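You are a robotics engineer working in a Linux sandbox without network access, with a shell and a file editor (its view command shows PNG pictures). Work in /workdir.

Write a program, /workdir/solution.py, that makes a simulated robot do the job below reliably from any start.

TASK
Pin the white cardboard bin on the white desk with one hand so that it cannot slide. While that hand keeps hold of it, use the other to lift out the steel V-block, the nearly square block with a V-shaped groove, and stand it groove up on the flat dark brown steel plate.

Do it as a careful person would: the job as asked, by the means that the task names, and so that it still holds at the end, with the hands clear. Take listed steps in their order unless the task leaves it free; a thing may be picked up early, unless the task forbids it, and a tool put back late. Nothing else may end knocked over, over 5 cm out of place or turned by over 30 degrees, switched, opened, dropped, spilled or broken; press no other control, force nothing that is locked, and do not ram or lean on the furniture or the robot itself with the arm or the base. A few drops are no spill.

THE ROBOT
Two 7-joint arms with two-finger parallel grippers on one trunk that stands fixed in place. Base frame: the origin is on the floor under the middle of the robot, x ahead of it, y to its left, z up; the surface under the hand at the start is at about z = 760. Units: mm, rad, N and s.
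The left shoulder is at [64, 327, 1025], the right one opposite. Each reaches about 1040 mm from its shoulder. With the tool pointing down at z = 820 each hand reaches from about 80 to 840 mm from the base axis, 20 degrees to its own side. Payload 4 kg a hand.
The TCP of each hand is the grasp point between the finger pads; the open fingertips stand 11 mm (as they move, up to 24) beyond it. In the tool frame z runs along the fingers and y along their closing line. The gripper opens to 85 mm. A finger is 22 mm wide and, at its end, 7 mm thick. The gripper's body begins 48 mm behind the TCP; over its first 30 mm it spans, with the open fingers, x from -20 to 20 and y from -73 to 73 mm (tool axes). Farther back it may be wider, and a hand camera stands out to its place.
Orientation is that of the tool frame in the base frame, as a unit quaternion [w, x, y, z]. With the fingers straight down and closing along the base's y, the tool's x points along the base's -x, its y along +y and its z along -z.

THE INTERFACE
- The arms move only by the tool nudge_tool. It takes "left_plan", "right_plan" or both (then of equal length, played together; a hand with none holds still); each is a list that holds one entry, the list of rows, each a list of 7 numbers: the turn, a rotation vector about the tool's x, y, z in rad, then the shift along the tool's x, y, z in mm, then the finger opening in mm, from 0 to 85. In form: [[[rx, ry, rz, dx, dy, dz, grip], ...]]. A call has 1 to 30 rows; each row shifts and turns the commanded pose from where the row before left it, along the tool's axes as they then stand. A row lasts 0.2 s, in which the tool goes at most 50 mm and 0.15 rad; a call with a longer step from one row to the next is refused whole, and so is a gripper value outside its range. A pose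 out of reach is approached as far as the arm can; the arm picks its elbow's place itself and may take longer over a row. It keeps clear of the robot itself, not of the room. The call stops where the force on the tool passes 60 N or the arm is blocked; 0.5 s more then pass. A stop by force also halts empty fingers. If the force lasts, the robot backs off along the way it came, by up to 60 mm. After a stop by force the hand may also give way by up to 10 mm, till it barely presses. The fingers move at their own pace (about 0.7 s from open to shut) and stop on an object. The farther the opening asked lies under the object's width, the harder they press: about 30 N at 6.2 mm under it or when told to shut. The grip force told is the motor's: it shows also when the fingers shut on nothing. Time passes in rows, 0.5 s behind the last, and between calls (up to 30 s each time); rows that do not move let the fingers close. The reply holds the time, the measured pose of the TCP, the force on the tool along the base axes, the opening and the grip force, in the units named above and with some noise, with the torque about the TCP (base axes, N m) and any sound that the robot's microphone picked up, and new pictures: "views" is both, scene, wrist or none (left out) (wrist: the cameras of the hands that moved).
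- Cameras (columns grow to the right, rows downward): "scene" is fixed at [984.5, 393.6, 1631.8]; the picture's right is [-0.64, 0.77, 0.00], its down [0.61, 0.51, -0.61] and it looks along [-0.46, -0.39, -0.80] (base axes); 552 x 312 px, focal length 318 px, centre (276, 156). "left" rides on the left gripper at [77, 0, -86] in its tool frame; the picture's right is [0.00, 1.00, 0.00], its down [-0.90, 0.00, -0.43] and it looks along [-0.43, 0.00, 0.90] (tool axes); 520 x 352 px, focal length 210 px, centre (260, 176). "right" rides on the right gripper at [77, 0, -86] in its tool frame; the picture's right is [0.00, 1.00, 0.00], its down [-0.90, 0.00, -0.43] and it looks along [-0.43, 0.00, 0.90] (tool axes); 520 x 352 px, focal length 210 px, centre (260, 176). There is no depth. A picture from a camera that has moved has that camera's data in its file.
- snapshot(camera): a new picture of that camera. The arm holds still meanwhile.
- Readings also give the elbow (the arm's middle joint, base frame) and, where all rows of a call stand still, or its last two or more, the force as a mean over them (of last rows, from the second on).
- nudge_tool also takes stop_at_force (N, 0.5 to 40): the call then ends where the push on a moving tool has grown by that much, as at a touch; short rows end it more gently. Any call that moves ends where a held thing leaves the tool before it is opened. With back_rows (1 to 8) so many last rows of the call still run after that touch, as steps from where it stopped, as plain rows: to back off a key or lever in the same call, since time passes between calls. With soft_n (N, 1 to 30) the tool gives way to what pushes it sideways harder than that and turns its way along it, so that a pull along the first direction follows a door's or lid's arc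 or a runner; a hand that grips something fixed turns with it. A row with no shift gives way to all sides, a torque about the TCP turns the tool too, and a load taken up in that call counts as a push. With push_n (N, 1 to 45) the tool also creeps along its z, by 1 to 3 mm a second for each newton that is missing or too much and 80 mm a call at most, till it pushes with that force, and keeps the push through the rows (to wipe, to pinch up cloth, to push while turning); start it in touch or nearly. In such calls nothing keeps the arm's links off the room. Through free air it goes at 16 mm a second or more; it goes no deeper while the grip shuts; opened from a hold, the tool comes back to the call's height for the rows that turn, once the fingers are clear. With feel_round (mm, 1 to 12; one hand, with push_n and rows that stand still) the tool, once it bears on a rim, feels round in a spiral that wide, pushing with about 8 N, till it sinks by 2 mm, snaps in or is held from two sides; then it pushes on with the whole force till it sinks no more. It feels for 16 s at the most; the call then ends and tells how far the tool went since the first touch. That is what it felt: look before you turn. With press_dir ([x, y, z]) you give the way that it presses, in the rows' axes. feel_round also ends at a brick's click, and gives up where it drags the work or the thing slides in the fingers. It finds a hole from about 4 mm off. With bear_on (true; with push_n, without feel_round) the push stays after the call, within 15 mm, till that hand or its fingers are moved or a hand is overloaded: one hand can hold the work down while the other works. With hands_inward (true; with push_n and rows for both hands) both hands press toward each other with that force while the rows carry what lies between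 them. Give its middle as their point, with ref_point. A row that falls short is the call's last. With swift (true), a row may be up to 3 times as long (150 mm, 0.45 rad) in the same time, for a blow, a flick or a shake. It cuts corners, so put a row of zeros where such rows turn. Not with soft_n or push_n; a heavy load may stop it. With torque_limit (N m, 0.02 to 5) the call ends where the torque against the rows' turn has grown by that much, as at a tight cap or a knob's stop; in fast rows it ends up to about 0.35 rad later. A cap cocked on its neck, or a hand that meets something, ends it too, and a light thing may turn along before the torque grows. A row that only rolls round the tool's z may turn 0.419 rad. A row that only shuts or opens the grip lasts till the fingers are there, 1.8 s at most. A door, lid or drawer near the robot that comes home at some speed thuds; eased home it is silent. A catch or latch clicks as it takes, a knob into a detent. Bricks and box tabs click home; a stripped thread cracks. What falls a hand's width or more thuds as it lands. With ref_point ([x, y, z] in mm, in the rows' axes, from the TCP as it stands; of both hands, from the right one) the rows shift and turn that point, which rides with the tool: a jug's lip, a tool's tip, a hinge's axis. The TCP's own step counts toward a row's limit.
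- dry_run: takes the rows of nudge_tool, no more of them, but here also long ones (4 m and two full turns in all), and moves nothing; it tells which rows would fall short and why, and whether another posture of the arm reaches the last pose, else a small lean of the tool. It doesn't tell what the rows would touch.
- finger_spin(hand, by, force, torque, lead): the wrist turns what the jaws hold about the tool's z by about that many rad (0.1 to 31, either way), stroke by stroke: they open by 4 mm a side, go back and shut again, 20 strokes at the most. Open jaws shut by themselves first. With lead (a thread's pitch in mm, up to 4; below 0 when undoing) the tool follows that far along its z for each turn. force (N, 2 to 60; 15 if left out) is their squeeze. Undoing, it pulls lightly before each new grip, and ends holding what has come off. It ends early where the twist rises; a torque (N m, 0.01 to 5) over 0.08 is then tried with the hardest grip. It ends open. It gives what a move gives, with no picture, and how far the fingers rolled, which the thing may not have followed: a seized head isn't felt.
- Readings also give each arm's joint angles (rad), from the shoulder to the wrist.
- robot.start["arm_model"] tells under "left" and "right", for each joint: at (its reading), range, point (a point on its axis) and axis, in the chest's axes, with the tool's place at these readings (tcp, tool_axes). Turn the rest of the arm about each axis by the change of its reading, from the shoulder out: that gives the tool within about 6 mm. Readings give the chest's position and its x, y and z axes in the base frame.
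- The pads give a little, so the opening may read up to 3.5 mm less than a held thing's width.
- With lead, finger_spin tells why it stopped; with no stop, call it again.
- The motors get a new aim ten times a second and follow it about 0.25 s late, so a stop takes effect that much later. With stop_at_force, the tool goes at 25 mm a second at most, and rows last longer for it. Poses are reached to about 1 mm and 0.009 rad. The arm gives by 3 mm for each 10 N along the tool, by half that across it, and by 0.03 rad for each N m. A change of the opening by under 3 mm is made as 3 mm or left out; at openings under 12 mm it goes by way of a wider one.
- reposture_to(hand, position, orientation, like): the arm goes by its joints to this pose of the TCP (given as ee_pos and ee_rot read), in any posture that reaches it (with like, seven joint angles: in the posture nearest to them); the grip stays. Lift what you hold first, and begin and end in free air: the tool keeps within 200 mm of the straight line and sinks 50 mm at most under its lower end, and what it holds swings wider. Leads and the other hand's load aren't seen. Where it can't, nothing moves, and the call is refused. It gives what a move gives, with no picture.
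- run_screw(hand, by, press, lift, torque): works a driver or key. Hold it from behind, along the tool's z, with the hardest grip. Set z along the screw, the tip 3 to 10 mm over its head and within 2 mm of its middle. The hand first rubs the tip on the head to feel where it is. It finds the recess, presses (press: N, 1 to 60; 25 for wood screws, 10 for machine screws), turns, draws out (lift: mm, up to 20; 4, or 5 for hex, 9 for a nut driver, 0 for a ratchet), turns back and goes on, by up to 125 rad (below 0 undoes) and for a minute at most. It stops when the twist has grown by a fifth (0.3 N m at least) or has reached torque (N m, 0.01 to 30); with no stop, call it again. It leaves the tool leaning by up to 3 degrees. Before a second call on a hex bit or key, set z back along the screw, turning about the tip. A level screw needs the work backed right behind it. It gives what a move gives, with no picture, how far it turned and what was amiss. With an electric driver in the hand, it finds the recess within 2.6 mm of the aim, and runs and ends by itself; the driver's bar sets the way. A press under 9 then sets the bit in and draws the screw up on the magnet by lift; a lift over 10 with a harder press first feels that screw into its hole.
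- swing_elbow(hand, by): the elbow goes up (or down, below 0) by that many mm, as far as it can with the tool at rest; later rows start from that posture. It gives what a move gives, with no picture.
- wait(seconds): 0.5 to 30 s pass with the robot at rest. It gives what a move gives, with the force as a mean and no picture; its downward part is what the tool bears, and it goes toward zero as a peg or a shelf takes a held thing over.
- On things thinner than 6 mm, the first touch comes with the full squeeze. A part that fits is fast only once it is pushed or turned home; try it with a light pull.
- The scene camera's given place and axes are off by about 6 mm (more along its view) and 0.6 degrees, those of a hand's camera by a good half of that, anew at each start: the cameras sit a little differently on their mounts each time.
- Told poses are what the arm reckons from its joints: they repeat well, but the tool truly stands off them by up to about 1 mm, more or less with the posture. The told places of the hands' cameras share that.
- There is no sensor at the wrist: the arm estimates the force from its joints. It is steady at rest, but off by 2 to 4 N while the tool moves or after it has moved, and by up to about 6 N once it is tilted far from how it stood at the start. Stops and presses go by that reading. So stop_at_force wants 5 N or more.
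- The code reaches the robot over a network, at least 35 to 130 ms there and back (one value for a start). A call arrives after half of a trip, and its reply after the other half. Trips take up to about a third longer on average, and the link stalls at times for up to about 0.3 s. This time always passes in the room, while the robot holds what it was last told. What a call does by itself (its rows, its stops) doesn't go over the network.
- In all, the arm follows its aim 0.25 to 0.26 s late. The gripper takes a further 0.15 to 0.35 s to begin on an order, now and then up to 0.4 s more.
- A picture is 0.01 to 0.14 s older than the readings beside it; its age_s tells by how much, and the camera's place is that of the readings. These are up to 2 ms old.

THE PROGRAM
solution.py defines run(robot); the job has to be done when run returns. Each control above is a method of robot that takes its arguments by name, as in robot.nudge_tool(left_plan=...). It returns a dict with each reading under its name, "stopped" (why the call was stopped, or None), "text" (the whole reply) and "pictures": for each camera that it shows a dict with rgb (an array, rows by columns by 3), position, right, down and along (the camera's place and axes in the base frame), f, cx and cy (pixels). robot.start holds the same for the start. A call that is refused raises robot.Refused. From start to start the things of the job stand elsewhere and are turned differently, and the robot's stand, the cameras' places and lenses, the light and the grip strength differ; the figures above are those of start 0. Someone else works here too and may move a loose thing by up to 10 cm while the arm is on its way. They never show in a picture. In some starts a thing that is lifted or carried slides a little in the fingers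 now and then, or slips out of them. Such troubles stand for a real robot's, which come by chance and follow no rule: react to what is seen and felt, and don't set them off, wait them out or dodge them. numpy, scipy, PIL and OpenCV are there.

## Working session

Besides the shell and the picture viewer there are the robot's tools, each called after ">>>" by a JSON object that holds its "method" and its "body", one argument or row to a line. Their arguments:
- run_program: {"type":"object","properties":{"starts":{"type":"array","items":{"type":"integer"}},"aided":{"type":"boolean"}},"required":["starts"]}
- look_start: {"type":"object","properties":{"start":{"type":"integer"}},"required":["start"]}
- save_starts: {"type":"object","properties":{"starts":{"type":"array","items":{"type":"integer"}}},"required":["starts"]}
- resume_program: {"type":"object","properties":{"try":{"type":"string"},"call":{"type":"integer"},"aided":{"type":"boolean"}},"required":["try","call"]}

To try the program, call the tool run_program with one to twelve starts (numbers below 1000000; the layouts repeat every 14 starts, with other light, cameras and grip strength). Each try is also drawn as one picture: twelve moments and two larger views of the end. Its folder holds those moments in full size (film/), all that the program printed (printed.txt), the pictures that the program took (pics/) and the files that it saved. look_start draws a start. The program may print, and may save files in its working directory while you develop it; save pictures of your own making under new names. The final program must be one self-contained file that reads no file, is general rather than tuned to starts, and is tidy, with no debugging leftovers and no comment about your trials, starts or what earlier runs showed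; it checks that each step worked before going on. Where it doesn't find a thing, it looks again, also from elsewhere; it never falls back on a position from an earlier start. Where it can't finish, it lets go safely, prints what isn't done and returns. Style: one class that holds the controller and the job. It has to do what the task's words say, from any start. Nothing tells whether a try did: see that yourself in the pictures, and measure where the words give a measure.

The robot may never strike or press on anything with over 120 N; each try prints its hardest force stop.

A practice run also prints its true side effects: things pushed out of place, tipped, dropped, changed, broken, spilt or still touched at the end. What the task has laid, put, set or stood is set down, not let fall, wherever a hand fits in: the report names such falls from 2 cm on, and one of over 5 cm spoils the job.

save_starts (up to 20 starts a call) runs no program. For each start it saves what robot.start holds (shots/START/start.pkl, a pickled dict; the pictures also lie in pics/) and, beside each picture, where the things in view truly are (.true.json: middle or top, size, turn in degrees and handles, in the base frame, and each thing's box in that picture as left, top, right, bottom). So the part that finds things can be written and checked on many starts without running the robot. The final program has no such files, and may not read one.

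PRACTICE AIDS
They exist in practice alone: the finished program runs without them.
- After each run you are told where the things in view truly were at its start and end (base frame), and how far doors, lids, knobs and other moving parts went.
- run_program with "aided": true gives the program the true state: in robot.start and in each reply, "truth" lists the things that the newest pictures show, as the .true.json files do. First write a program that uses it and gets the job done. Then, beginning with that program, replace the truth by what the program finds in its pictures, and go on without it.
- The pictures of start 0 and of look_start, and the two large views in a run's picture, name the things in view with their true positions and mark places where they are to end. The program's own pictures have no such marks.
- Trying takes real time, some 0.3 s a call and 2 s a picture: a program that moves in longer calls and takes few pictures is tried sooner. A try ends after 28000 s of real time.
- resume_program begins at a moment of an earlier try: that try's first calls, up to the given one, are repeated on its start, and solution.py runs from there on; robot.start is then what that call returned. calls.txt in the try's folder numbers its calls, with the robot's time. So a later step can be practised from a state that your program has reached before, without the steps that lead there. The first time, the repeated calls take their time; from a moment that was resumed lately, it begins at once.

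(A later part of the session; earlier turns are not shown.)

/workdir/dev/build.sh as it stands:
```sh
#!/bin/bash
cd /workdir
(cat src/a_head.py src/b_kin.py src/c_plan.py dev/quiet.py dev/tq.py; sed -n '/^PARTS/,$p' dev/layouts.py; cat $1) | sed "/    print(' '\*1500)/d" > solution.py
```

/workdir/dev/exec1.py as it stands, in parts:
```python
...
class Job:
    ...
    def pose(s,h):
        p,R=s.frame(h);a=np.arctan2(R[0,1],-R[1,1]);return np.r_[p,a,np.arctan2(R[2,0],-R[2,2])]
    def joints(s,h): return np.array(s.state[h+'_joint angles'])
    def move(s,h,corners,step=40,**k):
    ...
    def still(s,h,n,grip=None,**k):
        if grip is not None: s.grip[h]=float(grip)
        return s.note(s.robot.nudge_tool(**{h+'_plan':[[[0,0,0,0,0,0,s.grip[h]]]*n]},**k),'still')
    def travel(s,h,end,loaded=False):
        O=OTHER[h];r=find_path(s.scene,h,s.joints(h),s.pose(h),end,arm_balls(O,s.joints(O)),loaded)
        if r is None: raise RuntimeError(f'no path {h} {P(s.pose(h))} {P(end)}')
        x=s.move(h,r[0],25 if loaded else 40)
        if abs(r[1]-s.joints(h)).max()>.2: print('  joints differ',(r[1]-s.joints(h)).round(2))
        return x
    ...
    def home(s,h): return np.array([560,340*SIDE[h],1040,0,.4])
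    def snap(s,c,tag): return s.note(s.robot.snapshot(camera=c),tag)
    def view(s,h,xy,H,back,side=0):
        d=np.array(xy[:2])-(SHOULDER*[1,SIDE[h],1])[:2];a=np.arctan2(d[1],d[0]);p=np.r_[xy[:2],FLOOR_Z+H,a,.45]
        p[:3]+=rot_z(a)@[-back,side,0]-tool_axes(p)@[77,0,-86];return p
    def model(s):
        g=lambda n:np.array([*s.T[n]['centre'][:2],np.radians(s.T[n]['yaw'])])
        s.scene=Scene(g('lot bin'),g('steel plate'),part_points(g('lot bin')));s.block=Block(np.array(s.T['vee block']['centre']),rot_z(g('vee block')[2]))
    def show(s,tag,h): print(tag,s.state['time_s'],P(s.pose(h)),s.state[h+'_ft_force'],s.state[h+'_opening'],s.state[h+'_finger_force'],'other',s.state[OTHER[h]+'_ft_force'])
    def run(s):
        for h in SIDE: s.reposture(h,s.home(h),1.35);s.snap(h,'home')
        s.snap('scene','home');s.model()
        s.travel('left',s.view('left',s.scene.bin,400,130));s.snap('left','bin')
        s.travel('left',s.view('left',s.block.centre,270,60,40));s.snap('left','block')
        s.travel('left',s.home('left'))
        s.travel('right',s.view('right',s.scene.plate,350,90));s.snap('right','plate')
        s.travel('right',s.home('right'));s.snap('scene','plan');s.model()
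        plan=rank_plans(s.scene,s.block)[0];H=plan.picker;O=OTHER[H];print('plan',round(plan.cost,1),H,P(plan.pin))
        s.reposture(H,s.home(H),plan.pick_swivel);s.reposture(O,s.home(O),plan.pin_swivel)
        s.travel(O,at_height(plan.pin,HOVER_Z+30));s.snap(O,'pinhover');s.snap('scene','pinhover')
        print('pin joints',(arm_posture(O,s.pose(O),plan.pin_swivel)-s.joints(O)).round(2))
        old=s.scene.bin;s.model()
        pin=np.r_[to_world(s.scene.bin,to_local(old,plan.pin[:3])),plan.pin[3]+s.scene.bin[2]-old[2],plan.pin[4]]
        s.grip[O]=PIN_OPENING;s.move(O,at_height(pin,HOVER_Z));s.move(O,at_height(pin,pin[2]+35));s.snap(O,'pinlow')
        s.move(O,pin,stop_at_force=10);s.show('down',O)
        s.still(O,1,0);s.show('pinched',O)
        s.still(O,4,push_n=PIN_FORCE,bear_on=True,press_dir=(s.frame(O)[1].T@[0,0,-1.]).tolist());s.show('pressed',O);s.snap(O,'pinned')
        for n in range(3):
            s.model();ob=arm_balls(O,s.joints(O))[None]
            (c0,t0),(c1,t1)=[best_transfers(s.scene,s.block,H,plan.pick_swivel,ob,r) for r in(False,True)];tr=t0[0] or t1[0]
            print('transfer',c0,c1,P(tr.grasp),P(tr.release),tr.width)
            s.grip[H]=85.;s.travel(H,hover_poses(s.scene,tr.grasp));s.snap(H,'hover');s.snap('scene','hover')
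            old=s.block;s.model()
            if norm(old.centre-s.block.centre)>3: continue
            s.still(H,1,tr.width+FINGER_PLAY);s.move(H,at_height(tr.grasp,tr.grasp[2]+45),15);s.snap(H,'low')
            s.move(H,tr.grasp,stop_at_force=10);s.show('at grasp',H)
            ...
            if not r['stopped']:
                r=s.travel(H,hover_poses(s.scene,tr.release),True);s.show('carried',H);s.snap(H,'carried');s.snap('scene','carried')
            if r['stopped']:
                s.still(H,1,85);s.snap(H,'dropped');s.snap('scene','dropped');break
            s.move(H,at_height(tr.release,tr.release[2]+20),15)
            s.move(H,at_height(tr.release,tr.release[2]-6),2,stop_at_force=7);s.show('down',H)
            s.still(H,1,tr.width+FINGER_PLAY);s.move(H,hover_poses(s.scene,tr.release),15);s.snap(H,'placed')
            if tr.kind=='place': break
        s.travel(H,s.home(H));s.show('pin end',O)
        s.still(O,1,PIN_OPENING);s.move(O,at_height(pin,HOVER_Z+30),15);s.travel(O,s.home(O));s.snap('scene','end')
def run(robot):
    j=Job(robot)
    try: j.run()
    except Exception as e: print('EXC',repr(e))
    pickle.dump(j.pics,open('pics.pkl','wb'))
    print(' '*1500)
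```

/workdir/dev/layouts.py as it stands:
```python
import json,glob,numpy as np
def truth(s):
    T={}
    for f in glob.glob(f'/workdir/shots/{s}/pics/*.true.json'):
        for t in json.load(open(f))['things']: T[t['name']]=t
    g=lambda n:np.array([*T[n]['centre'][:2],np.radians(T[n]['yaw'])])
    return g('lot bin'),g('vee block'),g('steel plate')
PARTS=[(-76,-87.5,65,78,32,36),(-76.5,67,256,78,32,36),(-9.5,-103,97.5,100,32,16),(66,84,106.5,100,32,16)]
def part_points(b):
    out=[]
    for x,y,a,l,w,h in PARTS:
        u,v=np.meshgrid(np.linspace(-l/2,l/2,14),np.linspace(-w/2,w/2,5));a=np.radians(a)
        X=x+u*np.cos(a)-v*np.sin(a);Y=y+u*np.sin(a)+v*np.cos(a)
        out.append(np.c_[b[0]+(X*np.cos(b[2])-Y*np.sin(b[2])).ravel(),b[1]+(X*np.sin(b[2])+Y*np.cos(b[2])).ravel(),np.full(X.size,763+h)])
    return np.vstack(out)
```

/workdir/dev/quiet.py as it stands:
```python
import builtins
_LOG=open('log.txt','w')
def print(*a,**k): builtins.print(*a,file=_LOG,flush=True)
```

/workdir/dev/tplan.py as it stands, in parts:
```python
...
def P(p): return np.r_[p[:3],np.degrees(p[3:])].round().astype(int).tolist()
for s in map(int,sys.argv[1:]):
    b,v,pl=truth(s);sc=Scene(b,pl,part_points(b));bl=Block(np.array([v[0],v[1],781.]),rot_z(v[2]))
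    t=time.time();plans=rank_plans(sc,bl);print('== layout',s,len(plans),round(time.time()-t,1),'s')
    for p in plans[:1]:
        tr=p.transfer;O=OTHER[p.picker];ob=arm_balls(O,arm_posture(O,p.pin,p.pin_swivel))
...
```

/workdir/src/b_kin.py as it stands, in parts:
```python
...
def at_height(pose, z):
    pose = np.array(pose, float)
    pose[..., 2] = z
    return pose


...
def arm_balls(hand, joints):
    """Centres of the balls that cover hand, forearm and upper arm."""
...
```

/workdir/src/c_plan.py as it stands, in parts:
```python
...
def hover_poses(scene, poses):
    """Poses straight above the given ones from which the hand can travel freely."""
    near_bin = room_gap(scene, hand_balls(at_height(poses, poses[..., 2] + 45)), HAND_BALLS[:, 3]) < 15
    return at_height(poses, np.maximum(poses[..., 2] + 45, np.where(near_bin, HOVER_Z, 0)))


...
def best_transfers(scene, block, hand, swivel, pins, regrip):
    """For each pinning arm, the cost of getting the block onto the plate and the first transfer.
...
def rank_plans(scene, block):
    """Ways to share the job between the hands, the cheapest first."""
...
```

>>> {"method": "run_program", "body": {
  "starts": [1,15],
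  "aided": true
}}

```text
start 1: the program ran to its end; ended at 125 s after 64 calls; force stops 0; side effects: lot is still touched; vee block was let fall 4 cm into its place; picture: runs/008_start1/film.png
truly, at the start (base frame, mm): lot bin middle [698.0, 69.0, 805.0], turned -13.0 degrees; vee block middle [737.0, -5.0, 781.0], turned -80.0 degrees; steel plate middle [723.0, -259.0, 763.0], turned -6.0 degrees; chuck jaw middle [639.0, 151.0, 781.0], turned -117.0 degrees; chuck jaw middle [604.0, 1.0, 781.0], turned 52.0 degrees; strap clamp middle [665.0, -29.0, 771.0], turned 84.0 degrees; strap clamp middle [781.0, 135.0, 771.0], turned 93.0 degrees; shop towel middle [766.0, -466.0, 764.0], its own corners [[647.0, -384.0, 761.0], [646.0, -391.0, 762.0], [653.0, -390.0, 764.0], [658.0, -386.0, 765.0]], 27% lying open
truly, at the end (base frame, mm): lot bin middle [699.0, 68.0, 805.0], turned -13.0 degrees; vee block middle [739.0, -4.0, 781.0], turned -79.0 degrees; steel plate middle [723.0, -259.0, 763.0], turned -6.0 degrees; chuck jaw middle [640.0, 151.0, 781.0], turned -118.0 degrees; chuck jaw middle [605.0, 1.0, 781.0], turned 52.0 degrees; strap clamp middle [783.0, 134.0, 771.0], turned 93.0 degrees; strap clamp middle [666.0, -29.0, 771.0], turned 84.0 degrees; shop towel middle [766.0, -466.0, 764.0], its own corners [[647.0, -384.0, 761.0], [646.0, -391.0, 762.0], [653.0, -390.0, 764.0], [658.0, -386.0, 765.0]], 27% lying open

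start 15: the program ran to its end; ended at 129 s after 64 calls; force stops 0; side effects: vee block tipped; lot is still touched; vee block was dropped, not set down; vee block was let fall 12 cm into its place; picture: runs/008_start15/film.png
truly, at the start (base frame, mm): lot bin middle [698.0, 69.0, 805.0], turned -13.0 degrees; vee block middle [737.0, -4.0, 781.0], turned -80.0 degrees; steel plate middle [723.0, -259.0, 763.0], turned -6.0 degrees; chuck jaw middle [639.0, 151.0, 781.0], turned -117.0 degrees; chuck jaw middle [604.0, 1.0, 781.0], turned 52.0 degrees; strap clamp middle [665.0, -29.0, 771.0], turned 84.0 degrees; strap clamp middle [781.0, 135.0, 771.0], turned 93.0 degrees
truly, at the end (base frame, mm): lot bin middle [699.0, 68.0, 805.0], turned -13.0 degrees; vee block middle [725.0, -59.0, 785.0], turned -51.0 degrees; steel plate middle [723.0, -259.0, 763.0], turned -6.0 degrees; chuck jaw middle [640.0, 151.0, 781.0], turned -118.0 degrees; chuck jaw middle [605.0, 0.0, 781.0], turned 52.0 degrees; strap clamp middle [783.0, 134.0, 771.0], turned 93.0 degrees; strap clamp middle [663.0, -28.0, 771.0], turned 80.0 degrees; shop towel middle [766.0, -465.0, 764.0], its own corners [[647.0, -384.0, 761.0], [646.0, -391.0, 762.0], [653.0, -390.0, 764.0], [658.0, -386.0, 765.0]], 27% lying open
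```

```bash
cd /workdir && cat runs/008_start1/log.txt runs/008_start15/log.txt; grep -h -B3 -A3 "left the tool" runs/007_start26/log.txt runs/007_start40/log.txt; grep -h gripped runs/00[567]*/log.txt runs/00[56]*/printed.txt 2>/dev/null | grep -v '~'
```

```text
plan 0.1 right [599, 166, 852, 77, 0]
pin joints [-0.05  0.13 -0.31  0.03  0.22  0.19 -0.11]
down 48.8 [598, 166, 852, 77, 0] [1.6, -1.6, 1.0] 28.0 0.0 other [1.1, -0.2, -2.2]
pinched 49.9 [598, 166, 852, 77, 0] [0.4, -0.6, 1.3] 3.5 24.3 other [0.8, -0.2, -2.4]
pressed 51.2 [598, 166, 852, 77, 0] [-0.4, -0.2, 7.8] 3.5 24.1 other [1.0, -0.2, -2.2]
transfer [0.08425867] [2.18642106] [735, -5, 791, 10, 15] [723, -257, 794, -90, 15] 50.0
at grasp 61.2 [735, -6, 791, 10, 15] [0.8, -0.2, 0.0] 65.1 0.1 other [0.0, -0.3, 7.8]
gripped 62.9 [735, -6, 790, 10, 15] [2.0, 0.0, -1.0] 50.0 28.1 other [-0.2, -0.4, 8.1]
  STOP move stopped in row 7 (right hand): the held thing left the tool
  miss right [0, 1, -24, 0, 0]
lifted 64.8 [735, -5, 876, 10, 15] [1.1, -0.4, -1.2] 17.1 1.9 other [0.3, -0.4, 7.3]
reach 800 torque 29.7 z 829.6 829.3 [1.8, 0.0, -2.1]
    up 845.3 [3.0, 0.1, -2.6]
reach 815 torque 30.4 z 829.5 829.7 [2.0, 0.3, -1.6]
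    up 844.7 [2.7, 0.4, -2.4]
reach 830 torque 31.1 z 830.2 830.2 [1.7, 0.8, -2.8]
    up 843.9 [2.2, -0.3, -2.4]
reach 845 torque 31.8 z 830.5 830.7 [2.0, 0.6, -1.5]
    up 845.3 [2.6, 0.1, -1.7]
reach 860 torque 32.5 z 830.2 829.7 [2.5, 0.2, -2.4]
    up 845.4 [2.2, -0.7, -1.7]
reach 875 torque 33.1 z 829.8 829.7 [1.4, 0.3, -2.3]
    up 845.2 [2.8, 0.9, -3.2]
reach 890 torque 33.7 z 829.5 829.5 [1.1, 0.6, -1.3]
    up 845.1 [2.1, -0.6, -2.8]
reach 905 torque 34.3 z 830.1 830.5 [2.5, 0.1, -1.9]
    up 844.0 [2.8, -0.9, -1.6]
reach 920 torque 34.9 z 830.8 830.9 [2.1, 0.8, -1.5]
    up 843.9 [2.5, 0.2, -2.3]
reach 935 torque 35.5 z 831.2 831.0 [3.0, 0.4, -1.5]
    up 844.3 [2.2, 0.3, -1.7]
reach 950 torque 36.2 z 830.6 831.0 [3.0, 0.8, -2.7]
    up 844.3 [2.4, -0.2, -3.1]
reach 965 torque 36.9 z 831.0 830.6 [2.8, -0.6, -2.3]
    up 843.9 [2.7, 0.5, -3.1]
plan 0.1 right [599, 166, 852, 77, 0]
pin joints [-0.06  0.13 -0.32  0.03  0.23  0.19 -0.12]
down 50.1 [599, 168, 852, 77, 0] [-1.6, -0.7, 0.9] 28.1 0.1 other [0.4, 0.4, 0.2]
pinched 51.7 [598, 168, 853, 77, 0] [-3.0, -1.0, 0.9] 3.6 17.2 other [0.3, 0.5, 0.1]
pressed 53.1 [598, 167, 853, 77, 0] [-4.7, 1.0, 7.6] 3.6 17.7 other [0.4, 0.5, 0.1]
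transfer [0.07713368] [2.17417504] [735, -4, 791, 10, 15] [723, -257, 794, -90, 15] 50.0
at grasp 63.4 [735, -5, 791, 10, 15] [0.2, 0.7, 1.3] 65.3 0.0 other [-4.3, 0.8, 7.5]
gripped 65.0 [734, -5, 791, 10, 15] [0.8, 1.6, 1.2] 50.0 20.8 other [-4.5, 0.9, 7.8]
lifted 67.2 [736, -4, 900, 10, 15] [1.3, -0.3, -3.6] 50.0 20.3 other [-4.3, 0.6, 7.8]
  STOP move stopped in row 5 (right hand): the held thing left the tool
  miss right [-143, 175, 59, -7, -38]
  joints differ [-0.3   0.01  0.2   0.56  1.9  -0.96 -1.56]
reach 800 torque 29.6 z 829.2 829.5 [-1.4, 0.4, -0.1]
    up 844.5 [-0.5, -0.1, -0.3]
reach 815 torque 30.2 z 830.8 830.4 [-0.5, -0.4, -0.2]
    up 845.2 [-1.3, 0.0, 0.5]
reach 830 torque 31.1 z 829.8 829.9 [-0.4, 0.4, 0.2]
    up 845.7 [-0.3, -0.3, -0.3]
reach 845 torque 31.7 z 829.5 829.7 [-0.4, -0.7, 0.6]
    up 845.3 [-0.6, 0.1, 0.9]
reach 860 torque 32.5 z 829.2 829.6 [0.1, 0.5, 0.3]
    up 845.1 [-0.8, 0.6, 0.3]
reach 875 torque 33.1 z 829.4 829.5 [-0.4, 0.0, 0.5]
    up 845.2 [-0.2, 1.0, -0.3]
reach 890 torque 33.7 z 830.1 830.3 [-1.5, 0.0, 0.6]
    up 843.8 [-1.5, 0.0, -0.3]
reach 905 torque 34.2 z 830.4 830.8 [-1.3, 0.2, -0.9]
    up 845.2 [-2.0, 0.0, -0.6]
reach 920 torque 34.9 z 829.3 829.8 [-1.4, -0.8, -0.2]
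    up 845.3 [-0.2, 0.9, -0.5]
reach 935 torque 35.5 z 829.4 829.6 [-0.9, 0.9, 0.8]
    up 845.2 [-0.3, 0.6, -1.0]
reach 950 torque 36.2 z 830.5 830.5 [-1.0, -0.5, 0.2]
    up 844.4 [-0.5, 0.2, 0.5]
reach 965 torque 36.9 z 829.5 830.1 [-0.8, 0.7, 0.6]
    up 843.7 [-2.0, 0.0, 0.3]
  ~ gripped 70.2 vee block [601.0, 144.0, 781.0] -154.0 -> [600.0, 143.0, 782.0] -154.0 0
lifted 72.8 [601, 143, 898, 116, 10] [-0.9, 0.2, -5.0] 50.2 36.6 other [-2.7, 1.6, 8.5]
  ~ lifted 72.8 vee block [600.0, 143.0, 782.0] -154.0 -> [600.0, 143.0, 885.0] -154.0 1
  STOP move stopped in row 19 (right hand): the held thing left the tool
  KEY heard thud
  miss right [-167, 165, 53, 88, 1]
  joints differ [ 0.04  0.36  0.48 -0.74 -0.26  0.4  -0.98]
--
transfer [1.92187307] [4.95233481] [602, 143, 791, 116, 10] [753, -207, 794, -60, 10] 50.0
at grasp 66.3 [601, 142, 791, 116, 10] [0.5, -1.0, 0.1] 65.3 0.1 other [-2.9, -0.8, 6.8]
gripped 68.5 [602, 143, 790, 116, 10] [0.8, -0.5, 0.3] 49.9 24.5 other [-2.3, -0.7, 7.9]
  STOP move stopped in row 5 (right hand): the held thing left the tool
  miss right [-1, 0, -46, 0, 0]
lifted 69.9 [601, 143, 854, 116, 10] [1.6, -0.3, -0.5] 39.7 0.0 other [-1.5, -1.6, 8.5]
  ~ lifted 69.9 vee block [601.0, 144.0, 781.0] -154.0 -> [603.0, 144.0, 781.0] -153.0 0
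gripped 67.5 [825, 204, 792, 29, 25] [0.5, -1.6, 0.8] 44.2 38.6 other [0.1, -1.6, 8.4]
gripped 66.1 [734, -4, 791, 10, 15] [-1.6, -0.5, 1.4] 50.0 21.1 other [-4.0, 0.1, 6.9]
gripped 69.2 [725, 400, 792, 38, 25] [-0.3, -0.2, 2.4] 44.0 28.0 other [-1.3, -5.6, 6.5]
gripped 63.8 [783, 101, 792, 13, 35] [0.3, 2.9, 1.4] 50.0 20.4 other [-2.6, 0.2, 8.2]
gripped 68.7 [575, 260, 792, 86, 30] [0.6, -1.1, -0.1] 44.0 19.9 other [-2.1, -2.1, 6.4]
gripped 70.2 [602, 143, 791, 116, 10] [1.5, 0.1, 2.8] 50.2 36.3 other [-2.5, 1.5, 8.6]
gripped 68.3 [826, 206, 793, 29, 30] [0.7, -1.0, 1.7] 44.1 31.3 other [-2.3, -1.4, 8.5]
gripped 68.7 [735, -5, 791, 10, 15] [1.7, -0.7, 0.4] 49.9 43.2 other [-4.6, 0.8, 8.2]
gripped 66.8 [725, 399, 792, 38, 25] [1.0, 0.2, 0.2] 44.0 25.7 other [-0.6, -5.1, 8.0]
gripped 62.8 [784, 102, 791, 13, 35] [1.9, 1.1, 2.0] 49.9 21.0 other [-2.1, 0.0, 7.6]
gripped 66.8 [575, 260, 793, 86, 30] [1.2, -1.6, 0.3] 43.9 34.7 other [-3.7, -1.9, 6.8]
gripped 68.5 [602, 143, 790, 116, 10] [0.8, -0.5, 0.3] 49.9 24.5 other [-2.3, -0.7, 7.9]
gripped 64.0 [734, -4, 791, 10, 15] [1.4, -0.3, -0.9] 50.0 27.7 other [-0.5, -3.0, 11.6]
gripped 69.1 [714, 275, 791, -118, 15] [0.8, -0.3, 0.6] 50.0 32.4 other [-5.8, -1.1, 10.2]
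gripped 100.0 [803, 245, 791, 151, -40] [1.0, -1.8, 2.3] 50.0 33.0 other [-2.3, 0.3, 11.8]
gripped 135.6 [806, 243, 795, 120, -40] [-2.3, 0.0, 1.0] 50.0 32.3 other [1.0, 2.7, 9.8]
gripped 65.3 [825, 205, 792, 29, 25] [-0.8, -1.4, 2.1] 43.9 29.4 other [-0.8, -1.5, 8.4]
gripped 62.5 [783, 101, 792, 13, 35] [2.9, 1.9, -1.3] 50.2 41.8 other [-3.1, 1.0, 8.2]
gripped 67.0 [575, 260, 791, 86, 30] [-1.2, -0.4, 2.3] 44.1 24.5 other [-1.1, -0.2, 5.6]
gripped 67.8 [602, 142, 791, 116, 10] [-0.9, -1.6, 0.2] 50.0 20.5 other [-1.4, 2.5, 7.5]
gripped 66.2 [855, 108, 790, 43, 45] [2.1, -1.2, 0.4] 49.9 26.9 other [-1.7, -0.5, 8.0]
gripped 70.2 [726, 399, 792, 38, 25] [-1.3, -2.5, 2.9] 44.1 37.1 other [0.1, -1.8, 6.8]
gripped 74.6 [648, 177, 792, -135, 30] [-1.9, -0.8, 0.0] 43.9 23.0 other [-3.9, -4.0, 8.5]
gripped 64.8 [881, 171, 790, 35, 50] [-4.2, 2.2, -1.4] 44.0 21.8 other [-4.0, 4.3, 8.7]
gripped 61.8 [825, 162, 791, 13, 45] [0.9, -1.9, -1.3] 50.1 39.9 other [-1.9, -0.4, 7.5]
```

```bash
cd /workdir && ls runs/007_start40 runs/008_start15; cat runs/008_start15/calls.txt | sed -n 18,32p | cut -c1-200; python - <<'E'
import pickle,glob,numpy as np
for f in sorted(glob.glob('runs/00[567]*/pics.pkl')):
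    o=[]
    for p in pickle.load(open(f,'rb')):
        if p['tag'] in('gripped','lifted','carried') and p['cam']!='scene':
            t=[t for t in p['truth'] if t['name']=='vee block']
            if t:
                d=np.array(t[0]['centre'])-p['state'][p['cam']+'_ee_pos']
                o.append('%s %.0f/%.0f t%d'%(p['tag'][0],np.hypot(*d[:2]),d[2],t[0]['tilt']));w=p['state'][p['cam']+'_opening'] if p['tag']=='gripped' else w
    if o: print(f.split('/')[1],round(w),' | '.join(o))
E
```

```text
runs/007_start40:
calls.txt
film
film.png
log.txt
pics
pics.pkl
printed.txt
solution.py

runs/008_start15:
calls.txt
film
film.png
log.txt
pics
printed.txt
solution.py
18 51.7 s nudge_tool
19 53.1 s nudge_tool
20 58.0 s nudge_tool
21 58.1 s snapshot
22 58.2 s snapshot
23 59.4 s nudge_tool
24 61.0 s nudge_tool
25 63.4 s nudge_tool
26 65.0 s nudge_tool
27 67.2 s nudge_tool
28 69.3 s nudge_tool
29 74.5 s nudge_tool
30 77.0 s wait
31 78.0 s nudge_tool
32 79.0 s nudge_tool
005_start1 50 g 2/-10 t0 | l 2/-10 t0 | c 2/-9 t0
005_start3 50 g 3/-9 t0 | l 4/-10 t0 | c 2/-10 t0 | g 5/-10 t0 | l 5/-10 t0 | c 10/-6 t90 | g 5/-10 t90 | l 5/-10 t90 | c 10/-6 t0
006_start0 44 g 5/-11 t0 | l 4/-11 t0 | c 5/-11 t0
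006_start10 50 g 5/-10 t0 | l 5/-12 t1 | c 4/-11 t1
006_start11 44 g 3/-9 t0 | l 3/-9 t0 | c 3/-10 t0
006_start12 50 g 0/-10 t0 | l 1/-10 t0 | c 1/-9 t0
006_start13 50 g 6/-9 t0 | l 4/-14 t6
006_start4 44 g 3/-11 t0 | l 4/-10 t0 | c 3/-10 t0
006_start5 44 g 4/-11 t0 | l 4/-11 t0 | c 3/-11 t0
006_start6 44 g 7/-9 t0 | l 6/-10 t4
006_start8 50 g 7/-10 t0 | l 5/-10 t7
007_start14 44 g 4/-11 t0 | l 4/-11 t0 | c 4/-11 t1
007_start15 50 g 3/-10 t0 | l 3/-12 t0 | c 3/-14 t0
007_start18 44 g 4/-11 t0 | l 3/-10 t1 | c 2/-11 t0
007_start24 50 g 6/-11 t0 | l 6/-12 t0 | c 6/-10 t1
007_start25 44 g 4/-11 t0 | l 4/-10 t1 | c 4/-10 t0
007_start26 50 g 2/-9 t0 | l 1/-13 t1 | c 23/-113 t0
007_start28 44 g 3/-12 t0 | l 3/-11 t0 | c 4/-11 t0
007_start29 50 g 2/-9 t0 | l 2/-10 t0 | c 3/-12 t0
007_start32 44 g 4/-10 t0 | l 4/-10 t0 | c 2/-18 t4
007_start38 50 g 6/-10 t0 | l 5/-10 t0 | c 6/-9 t0
007_start39 44 g 4/-12 t0 | l 4/-11 t0 | c 6/-10 t0
007_start40 50 g 2/-9 t0 | l 2/-73 t0
```

View /workdir/runs/008_start15/film.png

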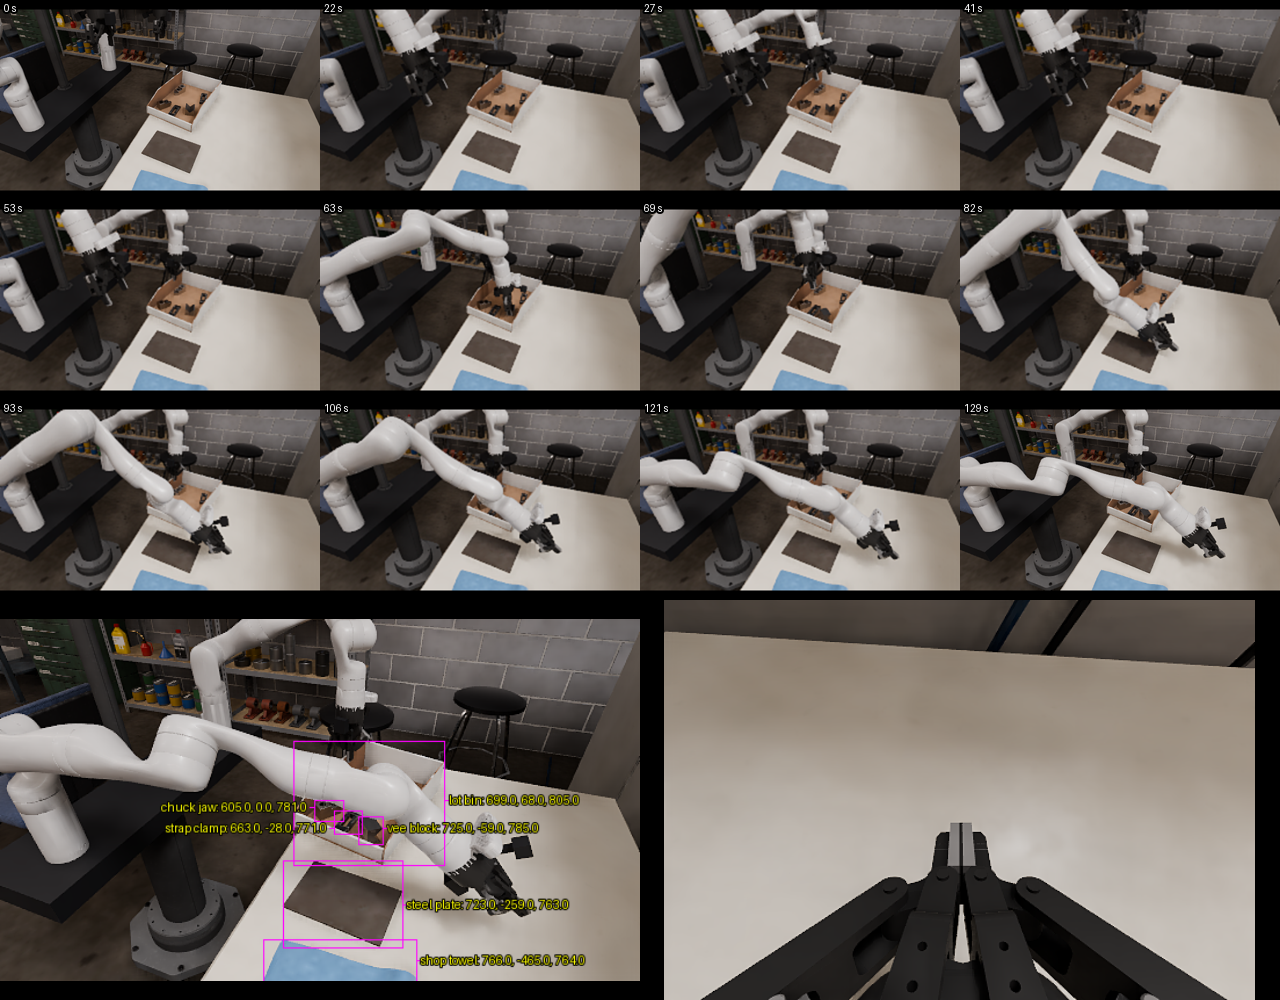

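```bash
cd /workdir && python - <<'E'
s=open('/workdir/dev/exec1.py').read()
a=s.index("        s.travel('left',s.view('left',s.scene.bin");b=s.index("        plan=rank_plans")
s=s[:a]+s[b:]
a=s.index("        for n in range(3):");b=s.index("        s.travel(H,s.home(H));s.show('pin end'")
s=s[:a]+'''        global block_grips
        BG=block_grips
        def off():
            r=s.robot.snapshot(camera=H);t=[t for t in r['truth'] if t['name']=='vee block']
            if not t: return '?'
            d=np.array(t[0]['centre'])-s.pose(H)[:3];return '%.0f/%.0f/t%d'%(np.hypot(*d[:2]),d[2],t[0]['tilt'])
        for W in ORDER:
            block_grips=lambda b:[g for g in BG(b) if g[1]==W]
            s.model();ob=arm_balls(O,s.joints(O))[None]
            tr=best_transfers(s.scene,s.block,H,plan.pick_swivel,ob,False)[1][0]
            if tr is None: print('no grip',W);continue
            s.grip[H]=W+15.;s.travel(H,hover_poses(s.scene,tr.grasp));s.move(H,tr.grasp,12)
            s.still(H,1,0);o=[W,s.state[H+'_finger_force'],s.state['time_s'],off()]
            for p,st in ((hover_poses(s.scene,tr.grasp),15),(hover_poses(s.scene,tr.release),0),(hover_poses(s.scene,tr.grasp),0)):
                r=s.move(H,p,st) if st else s.travel(H,p,True)
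                o.append(off())
                if r['stopped']: break
            print('R',*o)
            if r['stopped']: s.still(H,1,85);break
            s.move(H,at_height(tr.grasp,tr.grasp[2]+25),15);s.move(H,at_height(tr.grasp,tr.grasp[2]-2),3,stop_at_force=7);s.still(H,1,W+15);s.move(H,hover_poses(s.scene,tr.grasp));s.snap(H,'x')
'''+s[b:]
s=s.replace("    pickle.dump(j.pics,open('pics.pkl','wb'))\n","")+"ORDER=[44,44,50,50]\n"
open('/tmp/exp2.py','w').write(s)
E
dev/build.sh /tmp/exp2.py
```

```text
(no output)
```

>>> {"method": "run_program", "body": {
  "starts": [1,15,29,43,57,71,26,40],
  "aided": true
}}

```text
start 1: the program ran to its end; ended at 108 s after 52 calls; force stops 0; side effects: none; picture: runs/009_start1/film.png
truly, at the start (base frame, mm): lot bin middle [698.0, 69.0, 805.0], turned -13.0 degrees; vee block middle [737.0, -5.0, 781.0], turned -80.0 degrees; steel plate middle [723.0, -259.0, 763.0], turned -6.0 degrees; chuck jaw middle [639.0, 151.0, 781.0], turned -117.0 degrees; chuck jaw middle [604.0, 1.0, 781.0], turned 52.0 degrees; strap clamp middle [665.0, -29.0, 771.0], turned 84.0 degrees; strap clamp middle [781.0, 135.0, 771.0], turned 93.0 degrees; shop towel middle [766.0, -466.0, 764.0], its own corners [[647.0, -384.0, 761.0], [646.0, -391.0, 762.0], [653.0, -390.0, 764.0], [658.0, -386.0, 765.0]], 27% lying open
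truly, at the end (base frame, mm): lot bin middle [699.0, 68.0, 805.0], turned -13.0 degrees; vee block middle [736.0, -6.0, 781.0], turned -80.0 degrees; steel plate middle [723.0, -259.0, 763.0], turned -6.0 degrees; chuck jaw middle [640.0, 151.0, 781.0], turned -118.0 degrees; shop towel middle [766.0, -466.0, 764.0], its own corners [[647.0, -384.0, 761.0], [646.0, -391.0, 762.0], [653.0, -390.0, 764.0], [658.0, -386.0, 765.0]], 27% lying open; strap clamp middle [783.0, 134.0, 771.0], turned 93.0 degrees; strap clamp middle [666.0, -29.0, 771.0], turned 84.0 degrees; chuck jaw middle [605.0, 1.0, 781.0], turned 52.0 degrees

start 15: the program ran to its end; ended at 68 s after 30 calls; force stops 0; side effects: vee block was let fall 2 cm into its place; picture: runs/009_start15/film.png
truly, at the start (base frame, mm): lot bin middle [698.0, 69.0, 805.0], turned -13.0 degrees; vee block middle [737.0, -4.0, 781.0], turned -80.0 degrees; steel plate middle [723.0, -259.0, 763.0], turned -6.0 degrees; chuck jaw middle [639.0, 151.0, 781.0], turned -117.0 degrees; chuck jaw middle [604.0, 1.0, 781.0], turned 52.0 degrees; strap clamp middle [665.0, -29.0, 771.0], turned 84.0 degrees; strap clamp middle [781.0, 135.0, 771.0], turned 93.0 degrees
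truly, at the end (base frame, mm): lot bin middle [699.0, 69.0, 805.0], turned -13.0 degrees; vee block middle [737.0, -5.0, 781.0], turned -79.0 degrees; steel plate middle [723.0, -259.0, 763.0], turned -6.0 degrees; chuck jaw middle [639.0, 151.0, 781.0], turned -117.0 degrees; shop towel middle [766.0, -465.0, 764.0], its own corners [[647.0, -384.0, 761.0], [646.0, -391.0, 762.0], [653.0, -390.0, 764.0], [658.0, -386.0, 765.0]], 27% lying open; strap clamp middle [782.0, 135.0, 771.0], turned 93.0 degrees; strap clamp middle [665.0, -29.0, 771.0], turned 84.0 degrees; chuck jaw middle [605.0, 1.0, 781.0], turned 52.0 degrees

start 29: the program ran to its end; ended at 67 s after 31 calls; force stops 0; side effects: vee block was dropped, not set down; vee block was let fall 11 cm into its place; picture: runs/009_start29/film.png
truly, at the start (base frame, mm): lot bin middle [698.0, 69.0, 805.0], turned -13.0 degrees; vee block middle [737.0, -5.0, 781.0], turned -80.0 degrees; steel plate middle [723.0, -259.0, 763.0], turned -6.0 degrees; chuck jaw middle [639.0, 151.0, 781.0], turned -117.0 degrees; chuck jaw middle [604.0, 1.0, 781.0], turned 52.0 degrees; strap clamp middle [665.0, -29.0, 771.0], turned 84.0 degrees
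truly, at the end (base frame, mm): lot bin middle [699.0, 68.0, 805.0], turned -13.0 degrees; vee block middle [717.0, -88.0, 781.0], turned -102.0 degrees; steel plate middle [723.0, -259.0, 763.0], turned -6.0 degrees; chuck jaw middle [639.0, 151.0, 781.0], turned -117.0 degrees; shop towel middle [766.0, -466.0, 764.0], its own corners [[647.0, -384.0, 761.0], [646.0, -391.0, 762.0], [653.0, -390.0, 764.0], [658.0, -386.0, 765.0]], 27% lying open; strap clamp middle [782.0, 135.0, 771.0], turned 93.0 degrees; strap clamp middle [665.0, -29.0, 771.0], turned 84.0 degrees; chuck jaw middle [605.0, 1.0, 781.0], turned 52.0 degrees

start 43: the program ran to its end; ended at 111 s after 52 calls; force stops 0; side effects: none; picture: runs/009_start43/film.png
truly, at the start (base frame, mm): lot bin middle [698.0, 69.0, 805.0], turned -13.0 degrees; vee block middle [737.0, -5.0, 781.0], turned -80.0 degrees; steel plate middle [723.0, -259.0, 763.0], turned -6.0 degrees; chuck jaw middle [639.0, 151.0, 781.0], turned -117.0 degrees; chuck jaw middle [604.0, 1.0, 781.0], turned 52.0 degrees; strap clamp middle [665.0, -29.0, 771.0], turned 84.0 degrees
truly, at the end (base frame, mm): lot bin middle [700.0, 68.0, 805.0], turned -13.0 degrees; vee block middle [738.0, -5.0, 781.0], turned -80.0 degrees; steel plate middle [723.0, -259.0, 763.0], turned -6.0 degrees; chuck jaw middle [640.0, 151.0, 781.0], turned -117.0 degrees; shop towel middle [766.0, -466.0, 764.0], its own corners [[647.0, -384.0, 761.0], [646.0, -391.0, 762.0], [653.0, -390.0, 764.0], [658.0, -386.0, 765.0]], 27% lying open; strap clamp middle [783.0, 134.0, 771.0], turned 93.0 degrees; strap clamp middle [666.0, -30.0, 771.0], turned 84.0 degrees; chuck jaw middle [606.0, 0.0, 781.0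], turned 52.0 degrees

start 57: the program ran to its end; ended at 109 s after 52 calls; force stops 0; side effects: none; picture: runs/009_start57/film.png
truly, at the start (base frame, mm): lot bin middle [698.0, 69.0, 805.0], turned -13.0 degrees; vee block middle [737.0, -5.0, 781.0], turned -80.0 degrees; steel plate middle [723.0, -259.0, 763.0], turned -6.0 degrees; chuck jaw middle [639.0, 151.0, 781.0], turned -117.0 degrees; chuck jaw middle [604.0, 1.0, 781.0], turned 52.0 degrees
truly, at the end (base frame, mm): lot bin middle [699.0, 68.0, 805.0], turned -13.0 degrees; vee block middle [735.0, -5.0, 781.0], turned -80.0 degrees; steel plate middle [723.0, -259.0, 763.0], turned -6.0 degrees; chuck jaw middle [640.0, 151.0, 781.0], turned -117.0 degrees; shop towel middle [766.0, -466.0, 764.0], its own corners [[647.0, -384.0, 761.0], [646.0, -391.0, 762.0], [653.0, -390.0, 764.0], [658.0, -386.0, 765.0]], 27% lying open; strap clamp middle [783.0, 134.0, 771.0], turned 93.0 degrees; strap clamp middle [666.0, -30.0, 771.0], turned 84.0 degrees; chuck jaw middle [605.0, 0.0, 781.0], turned 52.0 degrees

start 71: the program ran to its end; ended at 112 s after 52 calls; force stops 0; side effects: none; picture: runs/009_start71/film.png
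truly, at the start (base frame, mm): lot bin middle [698.0, 69.0, 805.0], turned -13.0 degrees; vee block middle [737.0, -5.0, 781.0], turned -80.0 degrees; steel plate middle [723.0, -259.0, 763.0], turned -6.0 degrees; chuck jaw middle [639.0, 151.0, 781.0], turned -117.0 degrees; chuck jaw middle [604.0, 1.0, 781.0], turned 52.0 degrees; strap clamp middle [665.0, -29.0, 771.0], turned 84.0 degrees
truly, at the end (base frame, mm): lot bin middle [699.0, 68.0, 805.0], turned -13.0 degrees; vee block middle [736.0, -5.0, 781.0], turned -80.0 degrees; steel plate middle [723.0, -259.0, 763.0], turned -6.0 degrees; chuck jaw middle [640.0, 151.0, 781.0], turned -118.0 degrees; shop towel middle [766.0, -466.0, 764.0], its own corners [[647.0, -384.0, 761.0], [646.0, -391.0, 762.0], [653.0, -390.0, 764.0], [658.0, -386.0, 765.0]], 27% lying open; strap clamp middle [783.0, 134.0, 771.0], turned 93.0 degrees; strap clamp middle [666.0, -30.0, 771.0], turned 84.0 degrees; chuck jaw middle [605.0, 0.0, 781.0], turned 52.0 degrees

start 26: the program ran to its end; ended at 79 s after 34 calls; force stops 0; side effects: none; picture: runs/009_start26/film.png
truly, at the start (base frame, mm): lot bin middle [661.0, 201.0, 805.0], turned -87.0 degrees; vee block middle [601.0, 144.0, 781.0], turned -154.0 degrees; steel plate middle [754.0, -208.0, 763.0], turned 140.0 degrees; chuck jaw middle [570.0, 273.0, 781.0], turned -22.0 degrees; strap clamp middle [558.0, 206.0, 771.0], turned 10.0 degrees; shop towel middle [466.0, -415.0, 764.0], its own corners [[347.0, -334.0, 761.0], [346.0, -341.0, 762.0], [353.0, -340.0, 764.0], [358.0, -336.0, 765.0]], 27% lying open
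truly, at the end (base frame, mm): lot bin middle [661.0, 201.0, 805.0], turned -87.0 degrees; vee block middle [689.0, -153.0, 784.0], turned 97.0 degrees; steel plate middle [754.0, -208.0, 763.0], turned 140.0 degrees; chuck jaw middle [570.0, 273.0, 781.0], turned -22.0 degrees; strap clamp middle [558.0, 206.0, 771.0], turned 10.0 degrees; shop towel middle [466.0, -415.0, 764.0], its own corners [[347.0, -334.0, 761.0], [346.0, -341.0, 762.0], [353.0, -340.0, 764.0], [358.0, -336.0, 765.0]], 27% lying open; chuck jaw middle [725.0, 280.0, 781.0], turned 168.0 degrees; strap clamp middle [748.0, 138.0, 771.0], turned 19.0 degrees

start 40: the program ran to its end; ended at 102 s after 46 calls; force stops 0; side effects: vee block was let fall 3 cm into its place; picture: runs/009_start40/film.png
truly, at the start (base frame, mm): lot bin middle [661.0, 201.0, 805.0], turned -87.0 degrees; vee block middle [601.0, 144.0, 781.0], turned -154.0 degrees; steel plate middle [754.0, -208.0, 763.0], turned 140.0 degrees; shop towel middle [466.0, -416.0, 764.0], its own corners [[347.0, -334.0, 761.0], [346.0, -341.0, 762.0], [353.0, -340.0, 764.0], [358.0, -336.0, 765.0]], 27% lying open; strap clamp middle [558.0, 206.0, 771.0], turned 10.0 degrees; chuck jaw middle [570.0, 273.0, 781.0], turned -22.0 degrees
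truly, at the end (base frame, mm): lot bin middle [662.0, 200.0, 805.0], turned -87.0 degrees; vee block middle [602.0, 143.0, 781.0], turned -155.0 degrees; steel plate middle [754.0, -208.0, 763.0], turned 140.0 degrees; chuck jaw middle [571.0, 272.0, 781.0], turned -22.0 degrees; shop towel middle [466.0, -416.0, 764.0], its own corners [[347.0, -334.0, 761.0], [346.0, -341.0, 762.0], [353.0, -340.0, 764.0], [358.0, -336.0, 765.0]], 27% lying open; strap clamp middle [558.0, 206.0, 771.0], turned 10.0 degrees; chuck jaw middle [725.0, 280.0, 781.0], turned 168.0 degrees; strap clamp middle [748.0, 138.0, 771.0], turned 19.0 degrees
```

```bash
cd /workdir && for d in runs/009_*; do echo $d; grep -E "^R|left the|EXC|no grip" $d/log.txt; done
```

```text
runs/009_start1
no grip 44
no grip 44
R 50 27.9 47.5 3/-10/t0 4/-10/t1 3/-10/t0 3/-10/t1
R 50 27.6 76.1 2/-9/t0 2/-12/t1 1/-11/t1 2/-12/t0
runs/009_start15
no grip 44
no grip 44
  STOP move stopped in row 6 (right hand): the held thing left the tool
R 50 20.7 49.9 2/-10/t0 3/-80/t0
runs/009_start26
no grip 44
no grip 44
  STOP move stopped in row 18 (right hand): the held thing left the tool
R 50 36.8 50.5 2/-9/t0 2/-8/t0 1/-8/t1 15/-63/t0
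runs/009_start29
no grip 44
no grip 44
  STOP move stopped in row 9 (right hand): the held thing left the tool
R 50 43.1 49.4 2/-9/t0 2/-10/t0 30/-120/t0
runs/009_start40
no grip 44
no grip 44
R 50 24.6 50.2 0/-10/t0 0/-11/t0 1/-11/t0 0/-10/t0
  STOP move stopped in row 7 (right hand): the held thing left the tool
R 50 24.2 85.9 3/-10/t0 1/-98/t0
runs/009_start43
no grip 44
no grip 44
R 50 33.0 48.8 3/-11/t0 3/-11/t0 3/-10/t0 2/-11/t0
R 50 32.4 78.0 3/-9/t0 4/-9/t0 3/-9/t0 4/-9/t0
runs/009_start57
no grip 44
no grip 44
R 50 34.7 48.3 2/-8/t0 1/-9/t0 1/-9/t1 1/-9/t0
R 50 34.6 76.0 2/-11/t0 2/-10/t1 2/-10/t0 1/-10/t0
runs/009_start71
no grip 44
no grip 44
R 50 20.8 49.2 2/-10/t0 1/-10/t0 0/-11/t0 2/-11/t0
R 50 20.7 78.0 1/-10/t0 2/-10/t0 1/-10/t0 1/-10/t1
```

```bash
cd /workdir && python - <<'E'
s=open('/tmp/exp2.py').read()
s=s.replace("        global block_grips\n        BG=block_grips\n","")
s=s.replace("        plan=rank_plans(s.scene,s.block)[0]","        global block_grips\n        BG=block_grips;block_grips=lambda b:[g for g in BG(b) if g[1]==44]\n        plan=[p for p in rank_plans(s.scene,s.block) if p.transfer.kind=='place'][0]").replace("[44,44,50,50]","[44,44,44]")
open('/tmp/exp3.py','w').write(s)
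s=open('dev/tplan.py').read()
s=s.replace("for s in map","BG=block_grips;block_grips=lambda b:[g for g in BG(b) if g[1]==44]\nfor s in map").replace("plans[:1]","[p for p in plans if p.transfer.kind=='place'][:1]")
open('/tmp/tp44.py','w').write(s)
E
dev/build.sh /tmp/exp3.py; python /tmp/tp44.py 1 12 10 8 7 3
```

```text
== layout 1 12 11.6 s
5.5 left 1.35 pin [781, -99, 825, 77, 30] 1.35 grasp [736, 0, 791, 100, -40] 44 gap [14.] rel [667, -273, 794, 150, -40] place
   path [[598, 6, 899, 10, 8], [586, 87, 963, -182, -46]] armgap 27.0 room 19.0 0.8 s
== layout 12 12 14.0 s
5.2 left 0.2 pin [522, 75, 825, 3, 50] 0.2 grasp [605, 146, 792, -154, 30] 44 gap [13.] rel [727, -156, 795, -45, 30] place
   path [[645, 18, 889, -125, 25], [713, -66, 823, -89, 23]] armgap 39.0 room 18.0 0.4 s
== layout 10 12 5.8 s
6.5 left 1.35 pin [604, 52, 825, 80, 60] 0.2 grasp [787, 107, 791, -77, 40] 44 gap [13.] rel [824, -110, 794, -45, 40] place
   path [[789, -22, 897, -61, 45], [792, -102, 870, -55, 39]] armgap 60.0 room 16.0 0.4 s
== layout 8 12 6.4 s
6.1 left 0.2 pin [652, 147, 842, 80, 30] 1.35 grasp [830, 169, 790, -76, 50] 44 gap [8.] rel [678, -123, 793, -15, 50] place
   no path
== layout 7 0 2.4 s
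== layout 3 0 5.4 s
```

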